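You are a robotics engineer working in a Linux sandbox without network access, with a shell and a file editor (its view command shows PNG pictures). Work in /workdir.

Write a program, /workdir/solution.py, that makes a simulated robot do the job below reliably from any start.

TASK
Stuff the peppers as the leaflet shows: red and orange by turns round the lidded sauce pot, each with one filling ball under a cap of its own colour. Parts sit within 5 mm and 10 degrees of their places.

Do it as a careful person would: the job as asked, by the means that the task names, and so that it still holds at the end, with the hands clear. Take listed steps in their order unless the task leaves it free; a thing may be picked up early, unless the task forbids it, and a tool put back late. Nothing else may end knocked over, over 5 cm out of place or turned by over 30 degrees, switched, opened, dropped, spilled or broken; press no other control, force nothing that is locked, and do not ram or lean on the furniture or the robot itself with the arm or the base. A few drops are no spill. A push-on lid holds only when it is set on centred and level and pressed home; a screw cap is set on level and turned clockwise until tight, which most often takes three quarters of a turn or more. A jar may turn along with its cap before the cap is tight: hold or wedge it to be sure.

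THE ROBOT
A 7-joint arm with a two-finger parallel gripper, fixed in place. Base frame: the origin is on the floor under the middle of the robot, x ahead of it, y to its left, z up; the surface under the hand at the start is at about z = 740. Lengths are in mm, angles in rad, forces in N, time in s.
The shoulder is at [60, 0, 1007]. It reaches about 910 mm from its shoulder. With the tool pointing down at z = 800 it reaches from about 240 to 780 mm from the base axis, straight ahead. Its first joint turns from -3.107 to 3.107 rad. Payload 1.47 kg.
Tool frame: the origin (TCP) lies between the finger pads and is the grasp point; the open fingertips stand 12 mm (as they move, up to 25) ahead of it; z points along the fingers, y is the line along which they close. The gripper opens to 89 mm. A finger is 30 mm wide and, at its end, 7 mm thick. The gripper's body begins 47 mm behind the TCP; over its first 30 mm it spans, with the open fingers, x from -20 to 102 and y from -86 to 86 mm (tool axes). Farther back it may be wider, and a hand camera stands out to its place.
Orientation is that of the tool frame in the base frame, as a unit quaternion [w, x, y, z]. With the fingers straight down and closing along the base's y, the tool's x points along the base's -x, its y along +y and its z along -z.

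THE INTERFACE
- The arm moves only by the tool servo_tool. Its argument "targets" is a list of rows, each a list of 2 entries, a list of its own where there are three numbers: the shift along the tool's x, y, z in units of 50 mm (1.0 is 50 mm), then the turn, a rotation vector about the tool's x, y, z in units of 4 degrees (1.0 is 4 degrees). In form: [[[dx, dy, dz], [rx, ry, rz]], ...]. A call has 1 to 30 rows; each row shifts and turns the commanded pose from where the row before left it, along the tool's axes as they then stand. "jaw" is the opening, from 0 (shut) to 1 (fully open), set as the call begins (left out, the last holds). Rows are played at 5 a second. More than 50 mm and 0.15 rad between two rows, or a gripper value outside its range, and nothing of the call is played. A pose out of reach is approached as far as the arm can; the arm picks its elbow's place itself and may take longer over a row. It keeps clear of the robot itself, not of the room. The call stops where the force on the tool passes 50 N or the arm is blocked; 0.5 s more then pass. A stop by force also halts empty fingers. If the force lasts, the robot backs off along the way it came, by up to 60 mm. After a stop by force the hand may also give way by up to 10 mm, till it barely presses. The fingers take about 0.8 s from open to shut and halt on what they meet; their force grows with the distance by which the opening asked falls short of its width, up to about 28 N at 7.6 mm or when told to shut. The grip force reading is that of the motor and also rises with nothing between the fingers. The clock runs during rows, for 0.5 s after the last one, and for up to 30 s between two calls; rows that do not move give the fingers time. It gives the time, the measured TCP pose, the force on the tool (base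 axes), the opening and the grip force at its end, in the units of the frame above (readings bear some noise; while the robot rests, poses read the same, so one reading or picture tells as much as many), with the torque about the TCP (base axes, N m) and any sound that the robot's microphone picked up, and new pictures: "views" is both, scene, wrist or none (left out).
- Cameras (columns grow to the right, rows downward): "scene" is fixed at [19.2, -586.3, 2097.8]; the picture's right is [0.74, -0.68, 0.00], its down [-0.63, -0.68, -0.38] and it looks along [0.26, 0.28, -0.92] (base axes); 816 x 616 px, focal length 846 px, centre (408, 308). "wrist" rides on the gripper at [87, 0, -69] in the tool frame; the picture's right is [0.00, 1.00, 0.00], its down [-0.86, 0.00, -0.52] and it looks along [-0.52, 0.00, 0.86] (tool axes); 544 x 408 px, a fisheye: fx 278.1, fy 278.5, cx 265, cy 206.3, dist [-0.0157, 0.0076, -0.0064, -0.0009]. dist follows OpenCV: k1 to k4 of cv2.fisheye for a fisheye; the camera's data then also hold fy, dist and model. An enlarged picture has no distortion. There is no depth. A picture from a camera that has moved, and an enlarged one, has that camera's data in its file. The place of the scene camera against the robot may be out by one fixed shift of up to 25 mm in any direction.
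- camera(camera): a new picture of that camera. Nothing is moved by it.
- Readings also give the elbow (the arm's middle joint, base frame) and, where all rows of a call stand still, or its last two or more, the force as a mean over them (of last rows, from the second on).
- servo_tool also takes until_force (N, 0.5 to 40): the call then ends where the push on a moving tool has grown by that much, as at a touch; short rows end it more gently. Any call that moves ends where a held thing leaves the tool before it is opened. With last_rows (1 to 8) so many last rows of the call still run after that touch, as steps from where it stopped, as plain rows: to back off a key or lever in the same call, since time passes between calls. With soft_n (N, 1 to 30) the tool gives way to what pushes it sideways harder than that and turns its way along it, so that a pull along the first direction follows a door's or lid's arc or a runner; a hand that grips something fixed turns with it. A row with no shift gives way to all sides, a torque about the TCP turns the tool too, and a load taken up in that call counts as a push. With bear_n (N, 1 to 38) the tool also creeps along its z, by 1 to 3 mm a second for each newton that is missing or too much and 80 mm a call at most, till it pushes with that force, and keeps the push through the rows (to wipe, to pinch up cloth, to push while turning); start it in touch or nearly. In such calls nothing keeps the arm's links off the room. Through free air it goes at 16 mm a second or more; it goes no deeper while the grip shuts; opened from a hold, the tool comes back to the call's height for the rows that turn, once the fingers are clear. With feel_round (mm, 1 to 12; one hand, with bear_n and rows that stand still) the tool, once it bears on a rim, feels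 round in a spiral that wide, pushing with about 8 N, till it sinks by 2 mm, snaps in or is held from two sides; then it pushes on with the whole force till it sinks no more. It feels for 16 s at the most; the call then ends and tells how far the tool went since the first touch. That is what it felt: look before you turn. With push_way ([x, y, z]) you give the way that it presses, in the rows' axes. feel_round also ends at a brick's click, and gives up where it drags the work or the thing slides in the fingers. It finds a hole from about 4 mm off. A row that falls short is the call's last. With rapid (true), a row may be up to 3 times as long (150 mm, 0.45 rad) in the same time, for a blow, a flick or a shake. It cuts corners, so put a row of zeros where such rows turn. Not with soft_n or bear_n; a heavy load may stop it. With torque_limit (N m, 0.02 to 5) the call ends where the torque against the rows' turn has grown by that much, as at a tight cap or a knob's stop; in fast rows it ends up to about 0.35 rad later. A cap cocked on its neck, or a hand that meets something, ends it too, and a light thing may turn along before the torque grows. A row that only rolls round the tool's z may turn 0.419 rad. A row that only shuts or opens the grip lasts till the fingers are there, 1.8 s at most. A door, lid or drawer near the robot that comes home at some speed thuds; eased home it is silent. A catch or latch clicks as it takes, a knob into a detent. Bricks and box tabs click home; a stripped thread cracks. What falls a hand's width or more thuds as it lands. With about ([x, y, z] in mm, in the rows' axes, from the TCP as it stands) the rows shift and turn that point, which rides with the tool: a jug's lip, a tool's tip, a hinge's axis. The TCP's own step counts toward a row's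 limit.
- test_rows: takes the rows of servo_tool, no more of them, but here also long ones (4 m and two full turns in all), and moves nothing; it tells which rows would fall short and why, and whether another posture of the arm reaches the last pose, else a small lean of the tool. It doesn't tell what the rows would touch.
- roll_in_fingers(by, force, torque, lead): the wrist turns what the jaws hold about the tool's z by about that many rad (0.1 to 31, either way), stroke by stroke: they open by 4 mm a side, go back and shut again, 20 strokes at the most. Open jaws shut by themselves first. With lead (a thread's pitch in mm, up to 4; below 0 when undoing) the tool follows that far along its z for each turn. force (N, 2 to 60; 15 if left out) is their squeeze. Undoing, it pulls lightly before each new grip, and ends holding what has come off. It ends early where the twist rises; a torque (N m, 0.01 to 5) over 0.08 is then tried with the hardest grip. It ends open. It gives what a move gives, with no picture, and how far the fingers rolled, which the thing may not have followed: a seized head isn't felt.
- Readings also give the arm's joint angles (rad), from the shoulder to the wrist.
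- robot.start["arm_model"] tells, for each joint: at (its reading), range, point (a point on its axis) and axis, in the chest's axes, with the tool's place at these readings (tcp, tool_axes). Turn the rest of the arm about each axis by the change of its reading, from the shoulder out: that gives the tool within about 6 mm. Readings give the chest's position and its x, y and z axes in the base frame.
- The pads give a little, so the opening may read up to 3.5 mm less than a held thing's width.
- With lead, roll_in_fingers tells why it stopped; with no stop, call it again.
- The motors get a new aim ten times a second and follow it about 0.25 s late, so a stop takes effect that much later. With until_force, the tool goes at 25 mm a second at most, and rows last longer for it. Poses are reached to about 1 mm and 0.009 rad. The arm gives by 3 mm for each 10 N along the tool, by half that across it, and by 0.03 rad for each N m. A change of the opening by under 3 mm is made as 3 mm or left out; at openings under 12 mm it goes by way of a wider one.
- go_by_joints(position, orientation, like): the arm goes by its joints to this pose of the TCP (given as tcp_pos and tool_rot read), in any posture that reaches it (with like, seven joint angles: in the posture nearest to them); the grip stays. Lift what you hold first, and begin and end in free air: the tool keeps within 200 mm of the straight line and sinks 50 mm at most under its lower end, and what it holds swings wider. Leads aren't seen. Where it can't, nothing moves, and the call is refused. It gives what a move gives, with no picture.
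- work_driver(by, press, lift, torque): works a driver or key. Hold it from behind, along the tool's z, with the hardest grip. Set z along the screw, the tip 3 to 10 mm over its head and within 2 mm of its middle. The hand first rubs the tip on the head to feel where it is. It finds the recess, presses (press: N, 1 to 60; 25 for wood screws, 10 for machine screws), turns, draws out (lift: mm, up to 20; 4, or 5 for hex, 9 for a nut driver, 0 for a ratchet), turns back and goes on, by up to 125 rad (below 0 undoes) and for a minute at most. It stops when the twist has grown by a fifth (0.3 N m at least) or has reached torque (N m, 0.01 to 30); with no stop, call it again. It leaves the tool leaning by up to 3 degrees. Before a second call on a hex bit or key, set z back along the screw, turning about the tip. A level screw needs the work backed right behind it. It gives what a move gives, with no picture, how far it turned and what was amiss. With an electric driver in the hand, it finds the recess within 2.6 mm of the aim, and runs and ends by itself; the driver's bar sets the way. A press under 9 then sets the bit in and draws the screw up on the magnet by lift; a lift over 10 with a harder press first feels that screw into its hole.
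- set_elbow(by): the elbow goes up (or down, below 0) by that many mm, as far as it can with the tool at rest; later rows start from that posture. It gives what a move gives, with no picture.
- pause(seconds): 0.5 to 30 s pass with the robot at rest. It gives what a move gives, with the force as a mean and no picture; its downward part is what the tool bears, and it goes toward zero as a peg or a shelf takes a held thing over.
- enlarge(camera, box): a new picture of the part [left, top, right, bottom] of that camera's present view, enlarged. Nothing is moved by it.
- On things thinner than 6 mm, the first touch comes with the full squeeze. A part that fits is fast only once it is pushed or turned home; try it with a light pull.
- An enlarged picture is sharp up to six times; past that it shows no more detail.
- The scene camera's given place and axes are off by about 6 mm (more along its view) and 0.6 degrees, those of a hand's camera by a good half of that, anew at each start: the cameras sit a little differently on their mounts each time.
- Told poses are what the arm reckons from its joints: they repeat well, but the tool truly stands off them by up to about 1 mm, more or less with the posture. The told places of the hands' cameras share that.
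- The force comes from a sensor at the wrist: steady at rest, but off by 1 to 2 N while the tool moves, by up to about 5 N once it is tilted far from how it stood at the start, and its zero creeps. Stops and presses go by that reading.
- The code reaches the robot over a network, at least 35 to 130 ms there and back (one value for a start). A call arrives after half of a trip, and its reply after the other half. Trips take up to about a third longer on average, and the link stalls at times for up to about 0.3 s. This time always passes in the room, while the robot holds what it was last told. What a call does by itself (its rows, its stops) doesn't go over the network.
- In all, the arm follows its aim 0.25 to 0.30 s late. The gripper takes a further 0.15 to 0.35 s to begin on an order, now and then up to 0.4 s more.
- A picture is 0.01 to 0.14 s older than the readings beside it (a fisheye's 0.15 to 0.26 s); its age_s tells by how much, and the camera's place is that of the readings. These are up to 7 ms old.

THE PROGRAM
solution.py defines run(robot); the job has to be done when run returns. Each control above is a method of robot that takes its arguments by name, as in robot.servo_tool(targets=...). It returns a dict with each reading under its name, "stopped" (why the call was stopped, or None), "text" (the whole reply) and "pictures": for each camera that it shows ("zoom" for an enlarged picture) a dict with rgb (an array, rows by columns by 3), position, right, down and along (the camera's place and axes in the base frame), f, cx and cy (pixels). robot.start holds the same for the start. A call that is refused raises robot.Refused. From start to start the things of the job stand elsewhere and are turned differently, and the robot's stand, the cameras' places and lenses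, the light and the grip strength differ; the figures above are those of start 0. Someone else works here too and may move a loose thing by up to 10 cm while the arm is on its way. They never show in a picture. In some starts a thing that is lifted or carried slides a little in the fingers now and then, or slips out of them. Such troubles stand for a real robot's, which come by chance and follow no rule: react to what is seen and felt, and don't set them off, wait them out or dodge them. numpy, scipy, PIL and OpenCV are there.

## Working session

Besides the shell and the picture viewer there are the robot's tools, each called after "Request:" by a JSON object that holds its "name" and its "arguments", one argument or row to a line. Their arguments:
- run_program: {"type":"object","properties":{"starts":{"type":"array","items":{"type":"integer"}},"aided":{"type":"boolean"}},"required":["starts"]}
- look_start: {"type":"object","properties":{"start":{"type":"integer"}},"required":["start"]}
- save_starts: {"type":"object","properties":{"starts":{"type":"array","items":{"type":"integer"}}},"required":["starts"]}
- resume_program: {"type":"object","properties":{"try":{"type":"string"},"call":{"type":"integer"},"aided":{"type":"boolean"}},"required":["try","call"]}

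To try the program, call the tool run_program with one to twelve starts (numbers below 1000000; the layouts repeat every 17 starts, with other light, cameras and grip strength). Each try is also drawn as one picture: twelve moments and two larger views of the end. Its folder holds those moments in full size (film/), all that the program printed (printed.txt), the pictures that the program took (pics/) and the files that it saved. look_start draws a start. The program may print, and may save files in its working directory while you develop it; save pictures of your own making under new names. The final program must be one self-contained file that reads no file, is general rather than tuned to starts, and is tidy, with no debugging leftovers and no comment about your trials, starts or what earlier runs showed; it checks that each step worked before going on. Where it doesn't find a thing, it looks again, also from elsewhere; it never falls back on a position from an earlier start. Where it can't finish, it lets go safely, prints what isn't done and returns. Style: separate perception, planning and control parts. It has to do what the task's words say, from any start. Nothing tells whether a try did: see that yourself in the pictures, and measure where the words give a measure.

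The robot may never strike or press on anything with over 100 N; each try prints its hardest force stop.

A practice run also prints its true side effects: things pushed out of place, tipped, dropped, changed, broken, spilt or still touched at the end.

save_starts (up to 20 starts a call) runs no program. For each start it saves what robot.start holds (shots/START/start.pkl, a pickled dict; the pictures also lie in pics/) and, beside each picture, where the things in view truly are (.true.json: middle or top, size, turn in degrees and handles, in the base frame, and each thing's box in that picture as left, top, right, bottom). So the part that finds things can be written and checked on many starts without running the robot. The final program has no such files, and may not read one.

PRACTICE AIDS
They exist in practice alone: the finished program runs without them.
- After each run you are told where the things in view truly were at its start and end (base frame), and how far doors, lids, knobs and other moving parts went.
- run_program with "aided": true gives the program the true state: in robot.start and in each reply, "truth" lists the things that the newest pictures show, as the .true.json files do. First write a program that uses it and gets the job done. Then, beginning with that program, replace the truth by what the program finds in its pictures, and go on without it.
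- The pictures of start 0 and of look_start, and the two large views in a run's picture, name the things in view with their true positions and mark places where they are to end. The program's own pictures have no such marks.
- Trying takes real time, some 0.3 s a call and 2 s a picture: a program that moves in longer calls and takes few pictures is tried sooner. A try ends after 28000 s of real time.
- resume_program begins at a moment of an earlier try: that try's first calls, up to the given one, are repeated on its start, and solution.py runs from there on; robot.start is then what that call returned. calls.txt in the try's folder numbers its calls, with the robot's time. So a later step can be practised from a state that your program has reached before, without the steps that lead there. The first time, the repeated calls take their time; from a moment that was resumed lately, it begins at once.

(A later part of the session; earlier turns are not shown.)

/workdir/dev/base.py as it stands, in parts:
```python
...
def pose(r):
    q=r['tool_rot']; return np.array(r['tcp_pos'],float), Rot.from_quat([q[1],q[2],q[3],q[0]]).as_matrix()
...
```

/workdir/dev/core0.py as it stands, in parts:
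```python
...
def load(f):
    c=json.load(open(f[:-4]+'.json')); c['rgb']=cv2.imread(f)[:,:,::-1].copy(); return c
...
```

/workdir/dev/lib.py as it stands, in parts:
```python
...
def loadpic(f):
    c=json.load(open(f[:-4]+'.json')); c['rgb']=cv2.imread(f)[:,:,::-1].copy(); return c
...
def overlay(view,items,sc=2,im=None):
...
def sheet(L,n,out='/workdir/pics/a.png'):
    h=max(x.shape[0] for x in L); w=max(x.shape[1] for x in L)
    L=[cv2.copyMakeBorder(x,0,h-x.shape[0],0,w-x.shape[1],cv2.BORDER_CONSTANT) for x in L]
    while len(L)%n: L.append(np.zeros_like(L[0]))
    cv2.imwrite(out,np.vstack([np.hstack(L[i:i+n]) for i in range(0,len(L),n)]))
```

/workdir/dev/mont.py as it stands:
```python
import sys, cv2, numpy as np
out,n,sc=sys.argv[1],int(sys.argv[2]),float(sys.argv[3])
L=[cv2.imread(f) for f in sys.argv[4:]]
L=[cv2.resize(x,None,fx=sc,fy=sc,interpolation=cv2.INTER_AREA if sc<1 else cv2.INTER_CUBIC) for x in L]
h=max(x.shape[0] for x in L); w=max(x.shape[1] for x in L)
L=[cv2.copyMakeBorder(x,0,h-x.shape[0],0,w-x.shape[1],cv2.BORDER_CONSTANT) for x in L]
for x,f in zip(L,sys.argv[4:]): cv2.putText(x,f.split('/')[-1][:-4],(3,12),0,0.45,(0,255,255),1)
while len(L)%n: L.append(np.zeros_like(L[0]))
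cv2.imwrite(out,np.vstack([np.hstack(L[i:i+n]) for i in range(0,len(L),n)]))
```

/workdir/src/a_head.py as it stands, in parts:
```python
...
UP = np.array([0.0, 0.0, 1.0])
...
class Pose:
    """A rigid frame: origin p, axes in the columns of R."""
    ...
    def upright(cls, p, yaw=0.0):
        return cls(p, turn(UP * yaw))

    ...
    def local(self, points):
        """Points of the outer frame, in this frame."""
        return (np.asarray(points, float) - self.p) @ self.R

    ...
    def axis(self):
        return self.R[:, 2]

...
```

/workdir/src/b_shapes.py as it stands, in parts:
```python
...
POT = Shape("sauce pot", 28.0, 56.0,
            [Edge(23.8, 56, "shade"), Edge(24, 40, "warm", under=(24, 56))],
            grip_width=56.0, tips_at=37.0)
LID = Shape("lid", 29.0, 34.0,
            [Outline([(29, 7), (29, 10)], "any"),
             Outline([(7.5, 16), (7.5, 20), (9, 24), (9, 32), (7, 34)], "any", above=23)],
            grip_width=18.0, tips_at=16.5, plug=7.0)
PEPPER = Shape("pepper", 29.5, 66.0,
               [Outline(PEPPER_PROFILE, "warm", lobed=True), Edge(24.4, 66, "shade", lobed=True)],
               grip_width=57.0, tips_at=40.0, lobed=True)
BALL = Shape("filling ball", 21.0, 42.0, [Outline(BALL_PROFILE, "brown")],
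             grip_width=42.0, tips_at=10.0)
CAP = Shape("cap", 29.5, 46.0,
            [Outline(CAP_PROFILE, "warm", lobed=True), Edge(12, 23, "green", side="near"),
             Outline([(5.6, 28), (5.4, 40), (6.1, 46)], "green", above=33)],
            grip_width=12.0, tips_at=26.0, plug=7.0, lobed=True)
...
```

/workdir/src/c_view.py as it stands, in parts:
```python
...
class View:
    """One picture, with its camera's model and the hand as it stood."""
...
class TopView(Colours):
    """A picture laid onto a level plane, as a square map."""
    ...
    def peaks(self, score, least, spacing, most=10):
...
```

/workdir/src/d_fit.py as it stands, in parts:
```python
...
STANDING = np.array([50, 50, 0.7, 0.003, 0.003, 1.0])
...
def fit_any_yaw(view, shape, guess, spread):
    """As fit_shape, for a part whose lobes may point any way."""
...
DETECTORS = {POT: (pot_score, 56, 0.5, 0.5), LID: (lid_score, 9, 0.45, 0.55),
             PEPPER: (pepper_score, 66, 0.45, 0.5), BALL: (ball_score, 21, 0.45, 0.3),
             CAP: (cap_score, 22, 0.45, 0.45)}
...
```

View /workdir/pics/a.png

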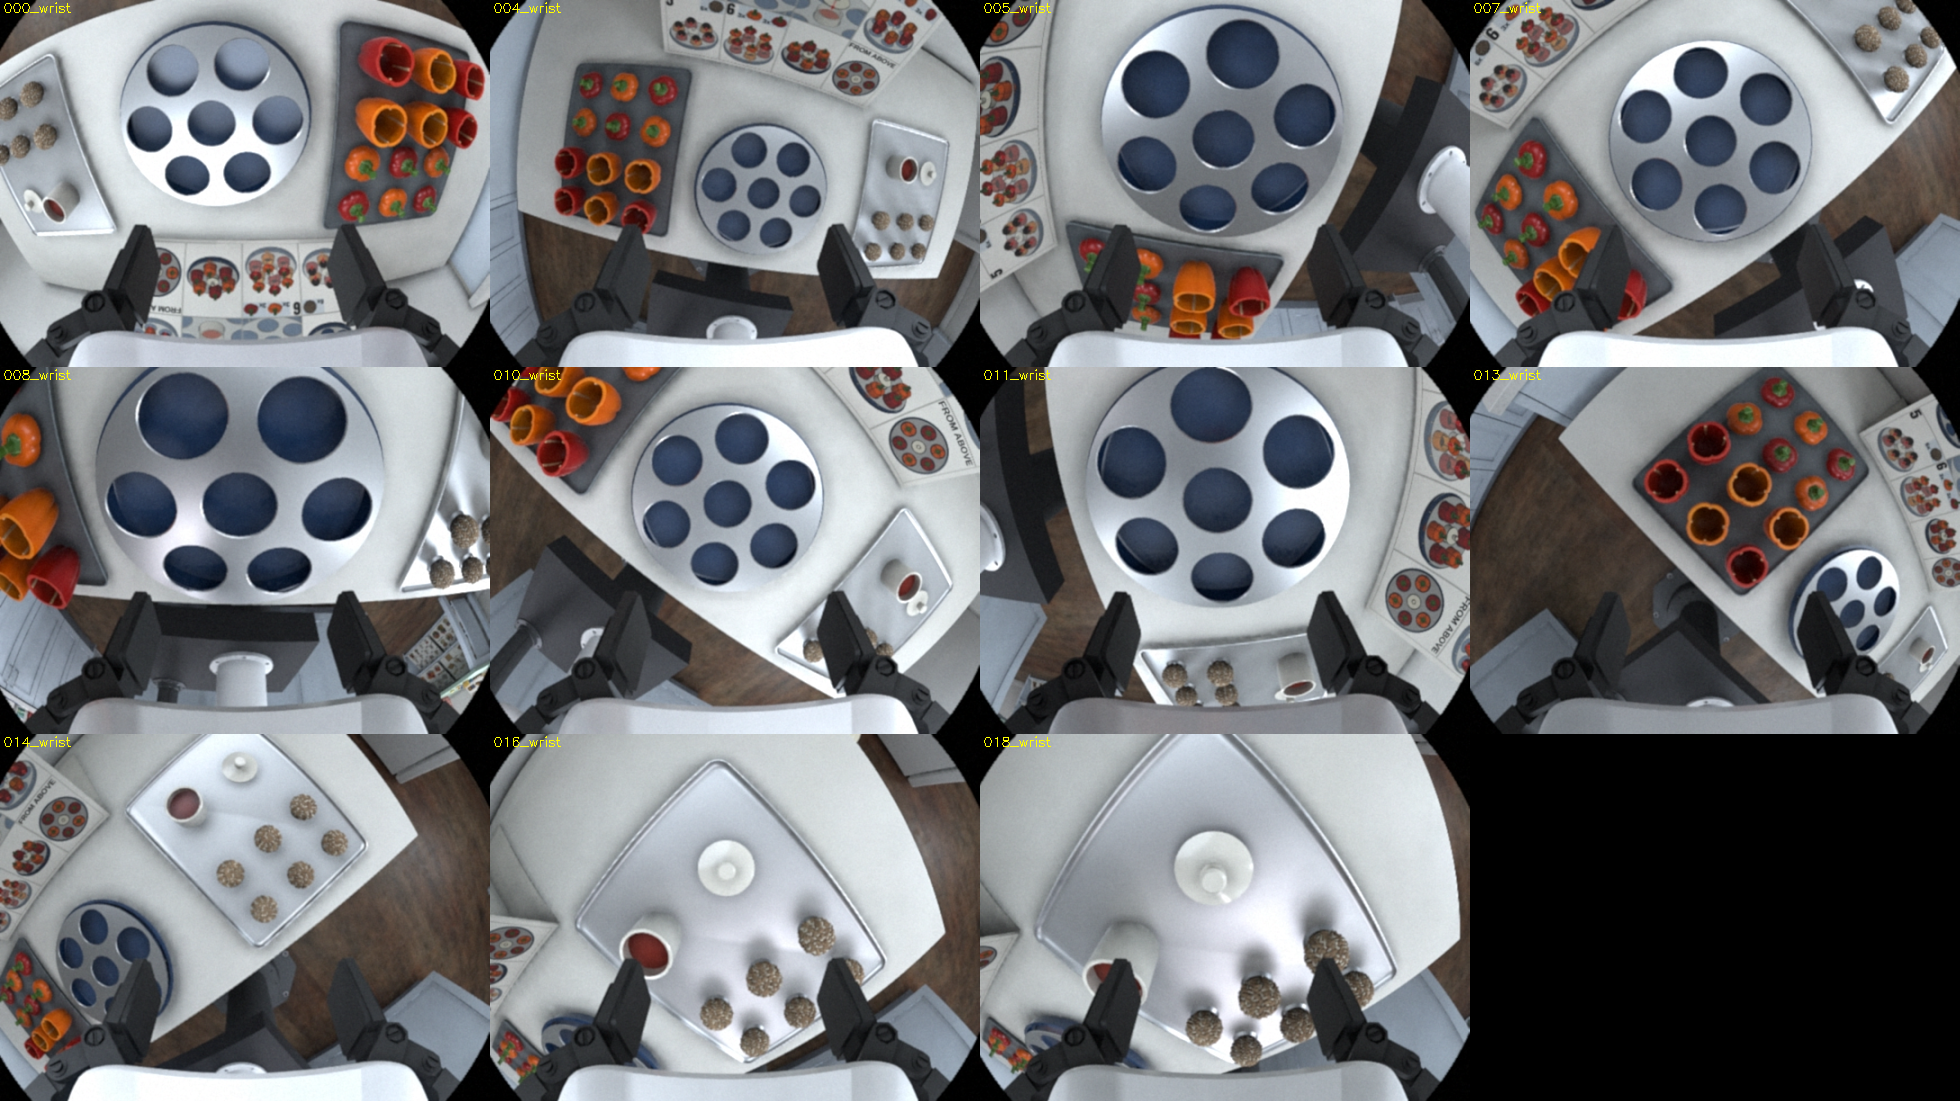

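```bash
cd /workdir; python - <<'E'
import json,numpy as np
np.set_printoptions(suppress=True,precision=0,linewidth=200)
for i in range(17):
    T=json.load(open(f'shots/{i}/pics/000_scene.true.json'))
    if i==0: print({k:v for k,v in T.items() if k!='things'}); print(T['things'][0])
    r=[x for x in T['things'] if 'roaster' in x['name']][0]
    a=np.radians(r['yaw']); c=np.array(r['centre'][:2])
    R=np.array([[np.cos(a),-np.sin(a)],[np.sin(a),np.cos(a)]])
    caps=np.array([(np.array(x['centre'][:2])-c)@R for x in T['things'] if 'cap' in x['name']])
    print(i,c,r['yaw'],caps[np.argsort(-caps[:,1])][:3].ravel() if len(caps) else None)
E
python dev/mont.py pics/a.png 3 0.8 shots/{1,3,9,14,7,12}/pics/000_scene.png
```

```text
{'time_s': 0.0}
{'name': 'pepper roaster', 'centre': [440.0, -166.0, 758.0], 'size': [256.0, 256.0, 37.0], 'yaw': -90.0, 'tilt': 0, 'foot_top_z': [740.0, 777.0], 'box': [339, 219, 489, 357]}
0 [ 440. -166.] -90.0 [-230.   85. -394.   75. -225.    5.]
1 [421. 328.] -41.0 [-402.  112. -237.  112. -402.   32.]
2 [411. 318.] -39.0 [-253.  128. -416.  123. -251.   48.]
3 [450. 352.] -45.0 [-228.  104. -392.   89. -221.   24.]
4 [412. 306.] -42.0 [-233.  130. -396.  128. -232.   50.]
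5 [490. -19.] -86.0 [-391.  103. -227.  101. -391.   22.]
6 [447. -19.] -86.0 [-388.  145. -224.  144. -388.   65.]
7 [488. 320.] -42.0 [-245.  113. -408.   96. -237.   33.]
8 [429.  35.] -86.0 [-370.  119. -206.  110. -375.   39.]
9 [433.  35.] -87.0 [-221.  154. -386.  152. -220.   74.]
10 [397. 364.] -43.0 [-396.  100. -232.   93. -399.   20.]
11 [489. -15.] -86.0 [-273.   97. -437.   90. -269.   18.]
12 [464. -66.] -89.0 [-228.  115. -392.  108. -224.   35.]
13 [440. -73.] -88.0 [-232.  143. -396.  139. -230.   63.]
14 [522. 353.] -42.0 [-248.  114. -412.  104. -243.   34.]
15 [409. -67.] -90.0 [-203.  114. -367.  110. -202.   34.]
16 [488. 247.] -44.0 [-223.  106. -387.   99. -219.   26.]
```

View /workdir/pics/a.png

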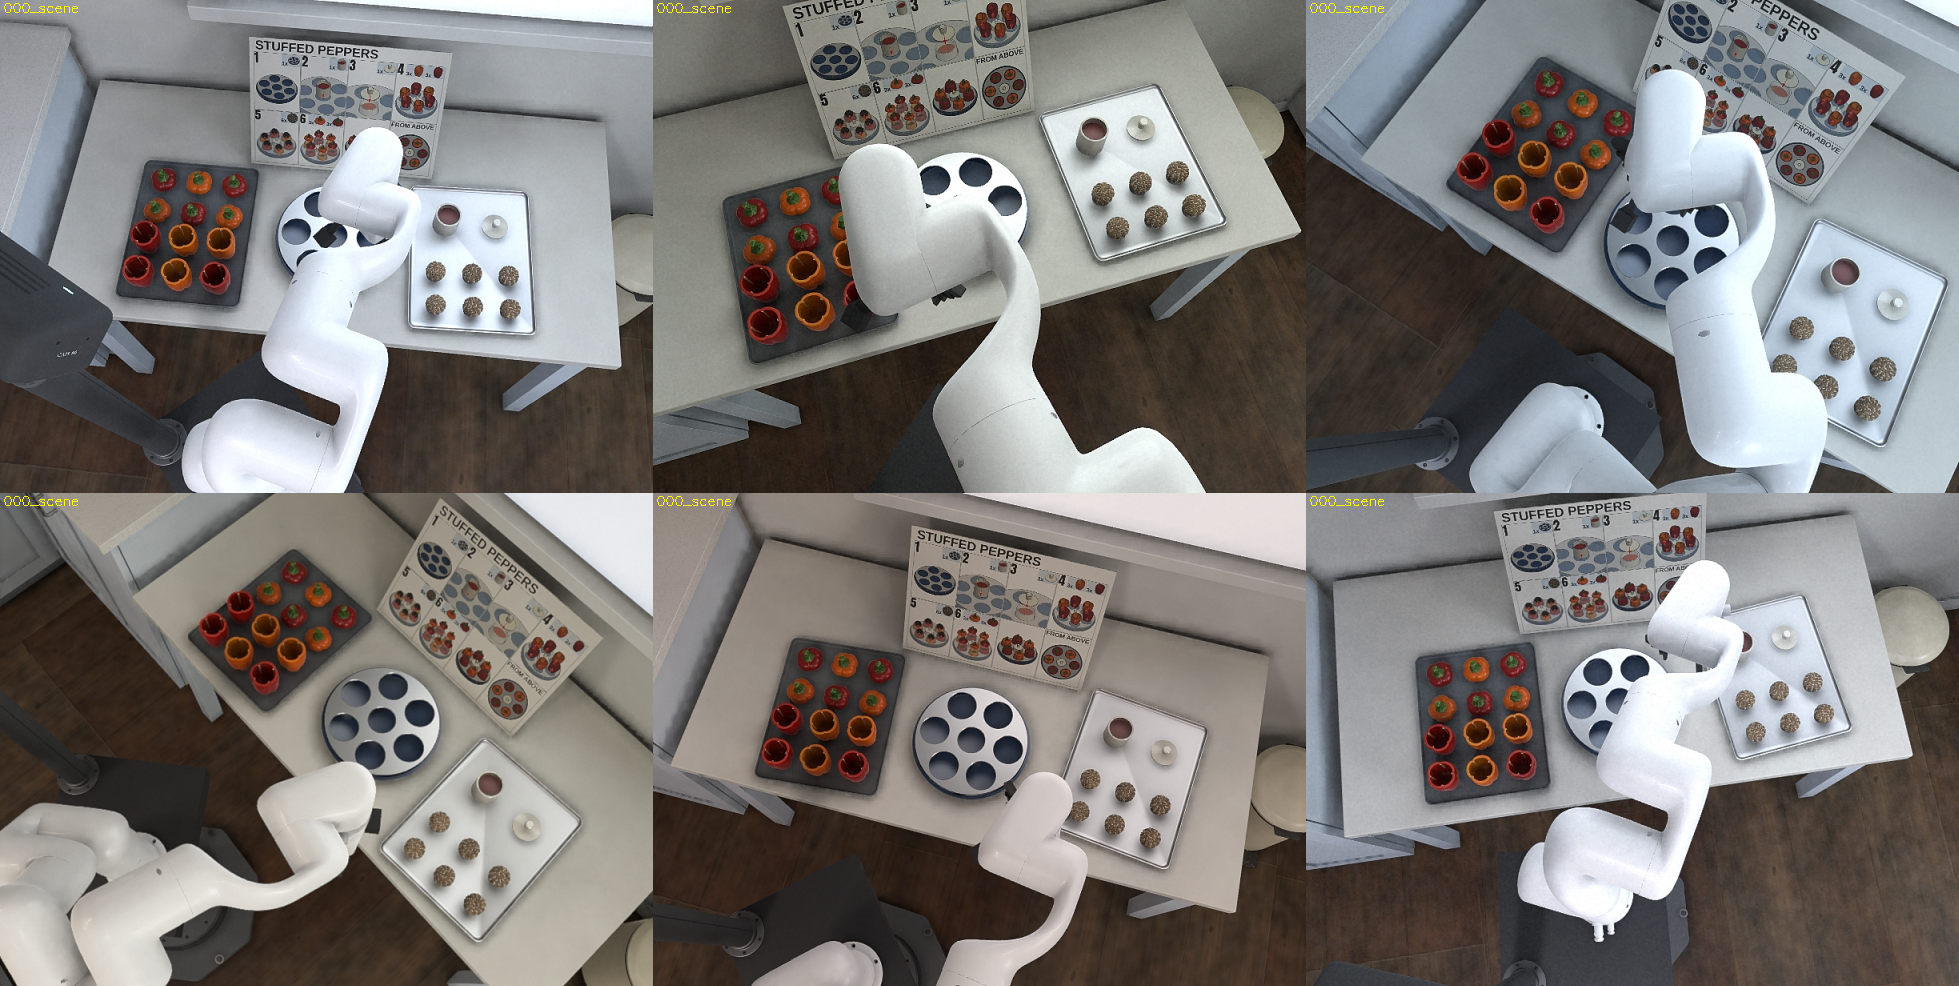

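```bash
cd /workdir; cat > /tmp/lf.py <<'E'
exec(open('/workdir/dev/lib.py').read())
def ray(pic,px):
    R=np.array([pic[k] for k in ('right','down','along')]).T
    return np.array(pic['position']),R@np.array([(px[0]-pic['cx'])/pic['f'],(px[1]-pic['cy'])/pic['f'],1])
for i,off,C in ((7,(653,493),[(912,526),(1116,571),(1078,692),(903,648)]),(14,(0,493),[(440,498),(603,638),(510,737),(378,609)]),(1,(0,0),[(249,37),(452,53),(432,179),(251,163)])):
    pic=json.load(open(f'shots/{i}/pics/000_scene.json'))
    r=[x for x in json.load(open(f'shots/{i}/pics/000_scene.true.json'))['things'] if 'roaster' in x['name']][0]
    F=Pose.upright([*r['centre'][:2],740],np.radians(r['yaw']))
    rays=[ray(pic,(np.array(c)-off)/0.8) for c in C]
    P=lambda k,z: rays[k][0]+rays[k][1]*(z-rays[k][0][2])/rays[k][1][2]
    bl,br=P(3,740),P(2,740); w=np.linalg.norm(bl-br)
    zs=np.arange(760,1150,2.); z=zs[np.argmin([abs(np.linalg.norm(P(0,z)-P(1,z))-w) for z in zs])]
    print(i,F.local(bl),F.local(br),F.local(P(0,z)),F.local(P(1,z)),w)
E
python /tmp/lf.py
```

```text
7 [-255.55  188.07    0.  ] [162.64 186.3    0.  ] [-250.71  332.49  272.  ] [167.24 337.39 272.  ] 418.18570367102006
14 [-231.22  202.21    0.  ] [194.15 204.03   0.  ] [-228.24  341.31  276.  ] [196.78 347.33 276.  ] 425.3830176049317
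1 [-217.8   194.95    0.  ] [204.54 195.31   0.  ] [-218.84  349.91  252.  ] [203.47 351.33 252.  ] 422.3390337454701
```

```bash
cd /workdir; cat >> dev/lib.py <<'E'
def loadrun(d):
    V=pickle.load(open(d+'/views.pkl','rb')); pics={}
    for f in sorted(glob.glob(d+'/pics/*_wrist.png')):
        p=loadpic(f); pics[int(p['rgb'][::7,::7].astype(np.int64).sum())]=(f,p['rgb'])
    for v in V:
        v['file'],rgb=pics.get(v['sig'],(None,None)); v['pic']=dict(v['pic'],rgb=rgb)
    return V
def mkview(v,mount=None):
    return View(v['pic'],Pose(v['p'],v['R']),v['opening'],v['gains'],v['mount'] if mount is None else mount)
E
python - <<'E'
import pickle
s=pickle.load(open('/workdir/shots/0/start.pkl','rb'))
for j in (s['arm_model']['joints'] if 'joints' in s['arm_model'] else [s['arm_model']]): print(j)
E
cat > /tmp/t2.py <<'E'
exec(open('/workdir/dev/lib.py').read())
ims=[]
for st in (1,9,14):
    V=loadrun(f'runs/008_start{st}')
    r=[x for x in json.load(open(f'shots/{st}/pics/000_scene.true.json'))['things'] if 'roaster' in x['name']][0]
    F=Pose.upright([*r['centre'][:2],740],np.radians(r['yaw']))
    for k in (0,6,7,8,9):
        v=mkview(V[k],V[-1]['mount']); items=[]; out=[]
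        c=v.camera.p+v.camera.axis*(744-v.camera.p[2])/v.camera.axis[2]
        for sh in (POT,LID,PEPPER,BALL,CAP):
            scorer,h,ls,lsup=DETECTORS[sh]; top=TopView(v,c,335,744+h); S=scorer(top)
            for pk in top.peaks(S,0.3,1.4*sh.radius):
                sc=S[np.unravel_index(np.linalg.norm(top.points-pk,axis=-1).argmin(),S.shape)]
                f=fit_any_yaw(v,sh,Pose(pk-UP*h),STANDING); items.append((sh,f.pose))
                if sh in(POT,LID,BALL): out.append(f'{sh.name[:3]}{F.local(f.pose.p)[:2].round().astype(int).tolist()} {sc:.2f}/{f.support:.2f}')
        print(st,k,out)
        if k in (7,8): ims.append(overlay(v,items,1.2))
sheet(ims,3)
E
python /tmp/t2.py
```

```text
{'at': [0.3639, 0.02531, 0.12374, 1.9621, -0.00454, 1.15541, -2.65307], 'range': [[-3.05433, 3.05433], [-2.02458, 2.05949], [-3.05433, 3.05433], [-0.05236, 3.15905], [-3.05433, 3.05433], [-1.65806, 3.10669], [-3.05433, 3.05433]], 'point': [[60.0, 0.0, 0.0], [60.0, 0.0, 0.0], [66.9, 2.6, 292.9], [113.3, 27.2, 291.6], [417.6, 188.8, 223.9], [417.6, 188.8, 223.9], [484.6, 224.4, 126.9]], 'axis': [[0.0, 0.0, 1.0], [-0.3559, 0.9345, 0.0], [0.0236, 0.009, 0.9997], [-0.4685, 0.8835, 0.0031], [0.8074, 0.4296, -0.4045], [-0.4701, 0.8826, -0.001], [-0.0005, -0.0013, -1.0]], 'slides': [False, False, False, False, False, False, False], 'tcp': [484.6, 224.2, -22.9], 'tool_axes': [[-1.0, -0.0009, 0.0005], [-0.0009, 1.0, -0.0013], [-0.0005, -0.0013, -1.0]]}
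1 0 ['sau[245, 60] 1.00/0.79', 'sau[157, 239] 0.31/0.52', 'lid[355, 63] 0.73/0.69', 'lid[90, -54] 0.61/0.20', 'lid[-42, -446] 0.60/0.27', 'lid[581, -196] 0.54/0.35', 'lid[204, -151] 0.54/0.35', 'lid[404, -145] 0.53/0.37', 'lid[130, 233] 0.53/0.69', 'lid[183, 202] 0.52/0.43', 'lid[246, 59] 0.51/0.47', 'lid[-139, -87] 0.51/0.27', 'fil[308, -136] 1.00/0.38', 'fil[308, -60] 0.93/0.42', 'fil[383, -60] 0.92/0.39', 'fil[227, -132] 0.73/0.38', 'fil[249, 72] 0.65/0.82', 'fil[381, -132] 0.63/0.39', 'fil[228, -58] 0.60/0.36', 'fil[-94, -221] 0.47/0.31', 'fil[605, -211] 0.43/0.00', 'fil[170, 231] 0.40/0.22']
1 6 ['sau[-426, -136] 0.43/0.27', 'sau[-232, -132] 0.34/0.60', 'lid[-53, 62] 0.59/0.40', 'lid[-156, -13] 0.55/0.39', 'lid[-179, 176] 0.54/0.40', 'lid[0, -18] 0.54/0.31', 'lid[-276, -188] 0.54/0.25', 'lid[-349, -243] 0.54/0.40', 'lid[-276, 133] 0.53/0.53', 'lid[-188, -99] 0.52/0.21', 'lid[-212, -225] 0.52/0.39', 'lid[-350, -185] 0.51/0.23', 'fil[-205, -233] 0.53/0.43', 'fil[-227, 35] 0.43/0.26', 'fil[-137, -235] 0.40/0.19', 'fil[-314, 120] 0.37/0.29', 'fil[-356, -386] 0.36/0.00', 'fil[-616, -194] 0.35/0.22', 'fil[-282, -56] 0.33/0.18', 'fil[-674, -216] 0.32/0.00']
1 7 ['sau[246, 61] 1.00/0.98', 'sau[179, 180] 0.48/0.35', 'lid[354, 63] 0.72/0.58', 'lid[704, -116] 0.60/0.34', 'lid[79, 62] 0.59/0.38', 'lid[251, 52] 0.58/0.49', 'lid[406, -145] 0.57/0.31', 'lid[202, 130] 0.54/0.47', 'lid[404, -87] 0.51/0.29', 'lid[207, -148] 0.49/0.26', 'lid[586, -194] 0.47/0.23', 'lid[205, -506] 0.46/0.44', 'fil[383, -132] 1.00/0.35', 'fil[304, -134] 1.00/0.38', 'fil[382, -58] 1.00/0.39', 'fil[307, -58] 1.00/0.40', 'fil[229, -135] 0.96/0.38', 'fil[224, -62] 0.87/0.42', 'fil[236, 76] 0.65/0.53', 'fil[-61, -233] 0.38/0.31', 'fil[-8, -216] 0.38/0.14', 'fil[101, -235] 0.37/0.33']
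1 8 ['sau[245, 62] 1.00/0.95', 'sau[183, 192] 0.44/0.28', 'lid[355, 65] 1.00/0.74', 'lid[202, -151] 0.64/0.47', 'lid[-40, 112] 0.59/0.45', 'lid[305, -180] 0.58/0.37', 'lid[113, 231] 0.58/0.50', 'lid[147, 257] 0.58/0.37', 'lid[290, -121] 0.56/0.35', 'lid[71, 200] 0.54/0.43', 'lid[256, -179] 0.54/0.28', 'lid[169, 204] 0.54/0.48', 'fil[382, -55] 1.00/0.57', 'fil[301, -58] 1.00/0.42', 'fil[223, -61] 0.98/0.53', 'fil[302, -134] 0.95/0.56', 'fil[222, -136] 0.85/0.53', 'fil[303, -207] 0.56/0.00', 'fil[571, -207] 0.44/0.00', 'fil[229, -201] 0.43/0.00', 'fil[607, -176] 0.41/0.00', 'fil[614, -10] 0.41/0.00']
1 9 ['sau[244, 64] 0.46/1.00', 'lid[355, 66] 1.00/0.81', 'lid[331, -84] 0.61/0.39', 'lid[270, -133] 0.58/0.41', 'lid[199, -126] 0.58/0.41', 'lid[316, -147] 0.58/0.51', 'lid[237, -88] 0.57/0.47', 'lid[199, 200] 0.56/0.44', 'lid[250, 67] 0.55/0.38', 'lid[402, -33] 0.53/0.06', 'lid[38, 39] 0.51/0.76', 'fil[380, -56] 0.95/0.61', 'fil[302, -58] 0.81/0.61', 'fil[301, -135] 0.79/0.50', 'fil[221, -60] 0.76/0.49', 'fil[224, -140] 0.72/0.57', 'fil[221, -60] 0.72/0.53', 'fil[306, -133] 0.65/0.40', 'fil[205, -153] 0.50/0.22', 'fil[198, 62] 0.38/0.49', 'fil[508, -199] 0.35/0.00']
9 0 ['sau[6, 250] 0.54/0.35', 'sau[155, 259] 0.50/0.52', 'sau[49, 256] 0.44/0.38', 'sau[-56, 241] 0.43/0.52', 'sau[-90, 258] 0.40/0.47', 'sau[94, 238] 0.32/0.39', 'lid[-164, 318] 0.64/0.46', 'lid[-100, 306] 0.62/0.42', 'lid[-189, -141] 0.61/0.34', 'lid[-96, -64] 0.60/0.43', 'lid[244, -44] 0.60/0.47', 'lid[19, 311] 0.59/0.22', 'lid[-44, 310] 0.57/0.34', 'lid[-234, 315] 0.57/0.43', 'lid[-222, 256] 0.57/0.47', 'lid[154, 268] 0.56/0.51', 'fil[-164, 267] 0.56/0.35', 'fil[-197, 276] 0.55/0.35', 'fil[177, 269] 0.55/0.43', 'fil[119, 249] 0.51/0.39', 'fil[-60, 246] 0.48/0.32', 'fil[-93, 268] 0.47/0.42', 'fil[277, -13] 0.41/0.38',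 'fil[142, 246] 0.40/0.26', 'fil[-336, -109] 0.38/0.29', 'fil[-176, -171] 0.37/0.26']
9 6 ['sau[-395, -105] 0.46/0.25', 'sau[-207, -104] 0.44/0.28', 'lid[-256, 33] 0.66/0.54', 'lid[-81, 66] 0.66/0.26', 'lid[-195, -146] 0.60/0.20', 'lid[-345, 35] 0.55/0.46', 'lid[-259, 96] 0.53/0.55', 'lid[-297, -148] 0.53/0.24', 'lid[-199, 109] 0.52/0.43', 'lid[-182, 189] 0.51/0.42', 'lid[-260, 174] 0.51/0.42', 'lid[33, 107] 0.51/0.47', 'fil[-230, -326] 0.42/0.00', 'fil[-583, -184] 0.36/0.00', 'fil[-214, 80] 0.32/0.33']
9 7 ['sau[293, 106] 1.00/0.72', 'sau[52, 236] 0.66/0.43', 'sau[14, 253] 0.35/0.29', 'sau[151, 219] 0.35/0.32', 'sau[-54, 238] 0.30/0.36', 'lid[401, 115] 0.74/0.63', 'lid[244, -196] 0.72/0.39', 'lid[65, 237] 0.64/0.57', 'lid[469, -90] 0.64/0.34', 'lid[153, 235] 0.58/0.51', 'lid[-53, 246] 0.58/0.64', 'lid[416, -92] 0.56/0.41', 'lid[34, -143] 0.54/0.50', 'lid[457, -30] 0.52/0.24', 'lid[262, -106] 0.52/0.31', 'fil[444, -74] 1.00/0.42', 'fil[366, -84] 1.00/0.39', 'fil[361, -7] 1.00/0.39', 'fil[289, -91] 1.00/0.39', 'fil[281, -17] 1.00/0.42', 'fil[436, 2] 1.00/0.42', 'fil[-72, 259] 0.72/0.39', 'fil[295, 116] 0.63/0.57', 'fil[143, 248] 0.41/0.25', 'fil[117, 247] 0.34/0.25']
9 8 ['sau[294, 109] 1.00/0.98', 'lid[402, 118] 1.00/0.62', 'lid[76, 284] 0.78/0.59', 'lid[284, -105] 0.60/0.54', 'lid[351, -127] 0.57/0.43', 'lid[465, -81] 0.55/0.42', 'lid[455, 14] 0.54/0.38', 'lid[675, 105] 0.53/0.44', 'lid[322, -58] 0.53/0.35', 'lid[390, -41] 0.52/0.46', 'lid[62, 241] 0.51/0.42', 'fil[437, 1] 1.00/0.42', 'fil[359, -7] 1.00/0.43', 'fil[278, -13] 0.99/0.42', 'fil[361, -82] 0.97/0.49', 'fil[283, -88] 0.87/0.57', 'fil[627, 135] 0.78/0.33', 'fil[348, -155] 0.64/0.00', 'fil[628, 94] 0.52/0.18', 'fil[113, 246] 0.50/0.31', 'fil[440, -74] 0.41/0.95']
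9 9 ['lid[402, 118] 0.80/0.81', 'lid[455, 14] 0.60/0.43', 'lid[330, -102] 0.60/0.60', 'lid[296, -41] 0.58/0.42', 'lid[476, -79] 0.57/0.46', 'lid[299, 108] 0.57/0.38', 'lid[350, -59] 0.56/0.45', 'lid[180, 250] 0.56/0.47', 'lid[252, 27] 0.53/0.29', 'lid[387, 10] 0.53/0.43', 'fil[434, 0] 0.92/0.68', 'fil[284, -94] 0.86/0.62', 'fil[357, -8] 0.81/0.31', 'fil[366, -82] 0.77/0.61', 'fil[277, -13] 0.77/0.43', 'fil[367, -82] 0.64/0.54', 'fil[284, -12] 0.53/0.33', 'fil[440, -77] 0.48/0.96', 'fil[553, -140] 0.38/0.00', 'fil[110, 249] 0.35/0.43']
14 0 ['sau[250, 62] 0.50/1.00', 'lid[250, 61] 0.74/0.63', 'lid[417, -140] 0.62/0.47', 'lid[-94, 12] 0.58/0.57', 'lid[87, -592] 0.58/0.43', 'lid[372, -141] 0.57/0.52', 'lid[93, -50] 0.56/0.24', 'lid[-104, -33] 0.56/0.38', 'lid[78, -394] 0.54/0.30', 'lid[201, 91] 0.52/0.17', 'lid[-12, -112] 0.52/0.32', 'fil[400, -126] 1.00/0.43', 'fil[322, -132] 1.00/0.43', 'fil[244, -137] 1.00/0.42', 'fil[318, -56] 1.00/0.43', 'fil[240, -61] 1.00/0.40', 'fil[-198, -343] 0.43/0.45', 'fil[-231, -370] 0.40/0.50']
14 6 ['sau[-283, 91] 0.42/0.32', 'sau[-224, -134] 0.36/0.56', 'sau[-347, 22] 0.32/0.12', 'sau[-354, 114] 0.31/0.17', 'lid[-234, -179] 0.62/0.33', 'lid[-425, -25] 0.58/0.48', 'lid[-218, 73] 0.58/0.48', 'lid[-369, 128] 0.54/0.50', 'lid[-290, 137] 0.53/0.46', 'lid[-343, -195] 0.53/0.34', 'lid[-293, -237] 0.52/0.44', 'lid[-156, -12] 0.51/0.56', 'lid[-363, -10] 0.50/0.46', 'lid[-213, 134] 0.50/0.53', 'fil[-621, -191] 0.54/0.19', 'fil[-323, 117] 0.42/0.35', 'fil[-469, -226] 0.39/0.29', 'fil[-229, 37] 0.32/0.31', 'fil[-695, -262] 0.32/0.31', 'fil[-203, -33] 0.30/0.62']
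14 7 ['sau[249, 62] 1.00/0.97', 'lid[359, 70] 0.84/0.76', 'lid[421, -138] 0.65/0.44', 'lid[64, -36] 0.62/0.35', 'lid[250, 61] 0.60/0.49', 'lid[415, -74] 0.55/0.40', 'lid[300, -146] 0.55/0.33', 'lid[222, -159] 0.54/0.41', 'lid[216, -88] 0.52/0.35', 'lid[355, -98] 0.52/0.19', 'lid[345, -144] 0.51/0.39', 'fil[399, -126] 1.00/0.43', 'fil[321, -129] 1.00/0.36', 'fil[394, -48] 1.00/0.47', 'fil[243, -135] 1.00/0.44', 'fil[311, -55] 1.00/0.42', 'fil[233, -61] 1.00/0.47', 'fil[232, 83] 0.53/0.42', 'fil[241, -210] 0.45/0.19', 'fil[170, -217] 0.44/0.11', 'fil[214, -208] 0.40/0.14']
14 8 ['sau[248, 61] 1.00/1.00', 'sau[173, 202] 0.48/0.40', 'lid[358, 69] 1.00/0.83', 'lid[285, -145] 0.60/0.50', 'lid[86, 208] 0.57/0.39', 'lid[202, 116] 0.55/0.29', 'lid[633, 29] 0.54/0.49', 'lid[179, 285] 0.54/0.24', 'lid[54, 35] 0.53/0.57', 'lid[220, -132] 0.53/0.42', 'lid[170, 215] 0.52/0.41', 'lid[336, -163] 0.51/0.47', 'fil[391, -50] 1.00/0.67', 'fil[312, -56] 1.00/0.71', 'fil[233, -62] 0.98/0.68', 'fil[316, -133] 0.96/0.57', 'fil[236, -139] 0.86/0.61', 'fil[319, -196] 0.50/0.25', 'fil[584, -193] 0.41/0.00', 'fil[608, -4] 0.41/0.00']
14 9 ['lid[360, 69] 1.00/0.85', 'lid[190, 213] 0.55/0.49', 'lid[207, 115] 0.47/0.32', 'lid[404, 137] 0.47/0.14', 'lid[411, 43] 0.44/0.12', 'lid[414, -7] 0.44/0.20', 'lid[348, -33] 0.43/0.30', 'lid[354, 128] 0.39/0.10', 'lid[185, 164] 0.38/0.26', 'lid[632, 47] 0.38/0.56', 'fil[603, 15] 0.45/0.00', 'fil[386, -50] 0.33/0.00']
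```

View /workdir/pics/a.png

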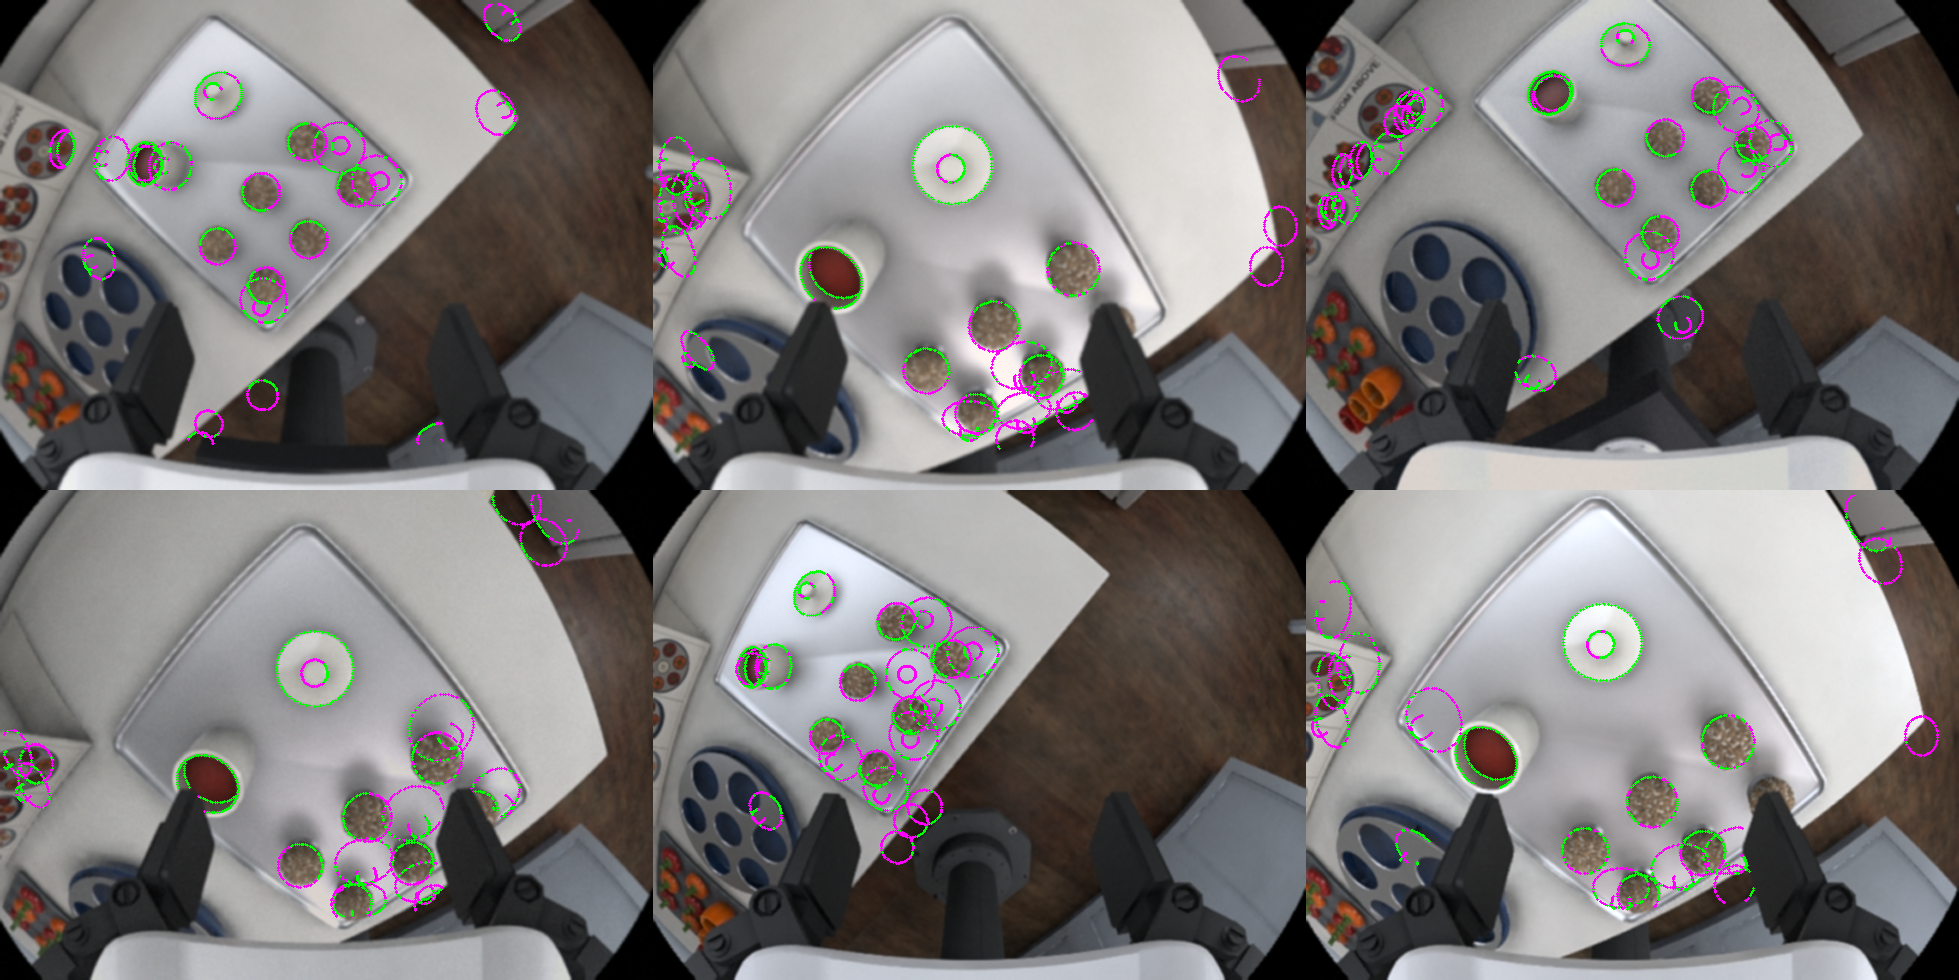

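```bash
cd /workdir; cat > /tmp/t3.py <<'E'
exec(open('/workdir/dev/lib.py').read())
ims=[]
def panel(v,x,y,w=130,h=110):
    c=v.colours; cut=lambda a:a[y:y+h,x:x+w]
    L=[np.clip(cut(v.rgb),0,255).astype(np.uint8)[:,:,::-1]]
    for a in ((c.r-c.b)*4+60,c.warmth*600+60,(c.light-4)*100,c.b):
        L.append(cv2.cvtColor(np.clip(cut(a),0,255).astype(np.uint8),cv2.COLOR_GRAY2BGR))
    return [cv2.resize(l,None,fx=2.8,fy=2.8,interpolation=cv2.INTER_CUBIC) for l in L]
V=loadrun('runs/008_start1'); ims+=panel(mkview(V[8]),250,190); ims+=panel(mkview(V[7]),190,100)
V=loadrun('runs/008_start9'); ims+=panel(mkview(V[9]),260,210)
sheet(ims,5)
E
python /tmp/t3.py; ls runs/007_start0/pics/*wrist.png | xargs -n1 basename | tr '\n' ' '
```

```text
000_wrist.png 004_wrist.png 005_wrist.png 007_wrist.png 009_wrist.png 010_wrist.png 012_wrist.png 013_wrist.png 015_wrist.png 016_wrist.png 019_wrist.png 020_wrist.png 021_wrist.png 024_wrist.png 028_wrist.png 034_wrist.png 035_wrist.png 036_wrist.png 038_wrist.png 039_wrist.png 042_wrist.png 043_wrist.png 044_wrist.png 047_wrist.png 051_wrist.png 057_wrist.png 058_wrist.png 059_wrist.png 061_wrist.png 062_wrist.png 065_wrist.png 066_wrist.png 067_wrist.png 070_wrist.png 071_wrist.png 072_wrist.png 074_wrist.png 075_wrist.png 077_wrist.png 079_wrist.png 080_wrist.png 082_wrist.png 084_wrist.png 088_wrist.png 093_wrist.png 094_wrist.png 095_wrist.png 097_wrist.png 098_wrist.png 099_wrist.png 
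```

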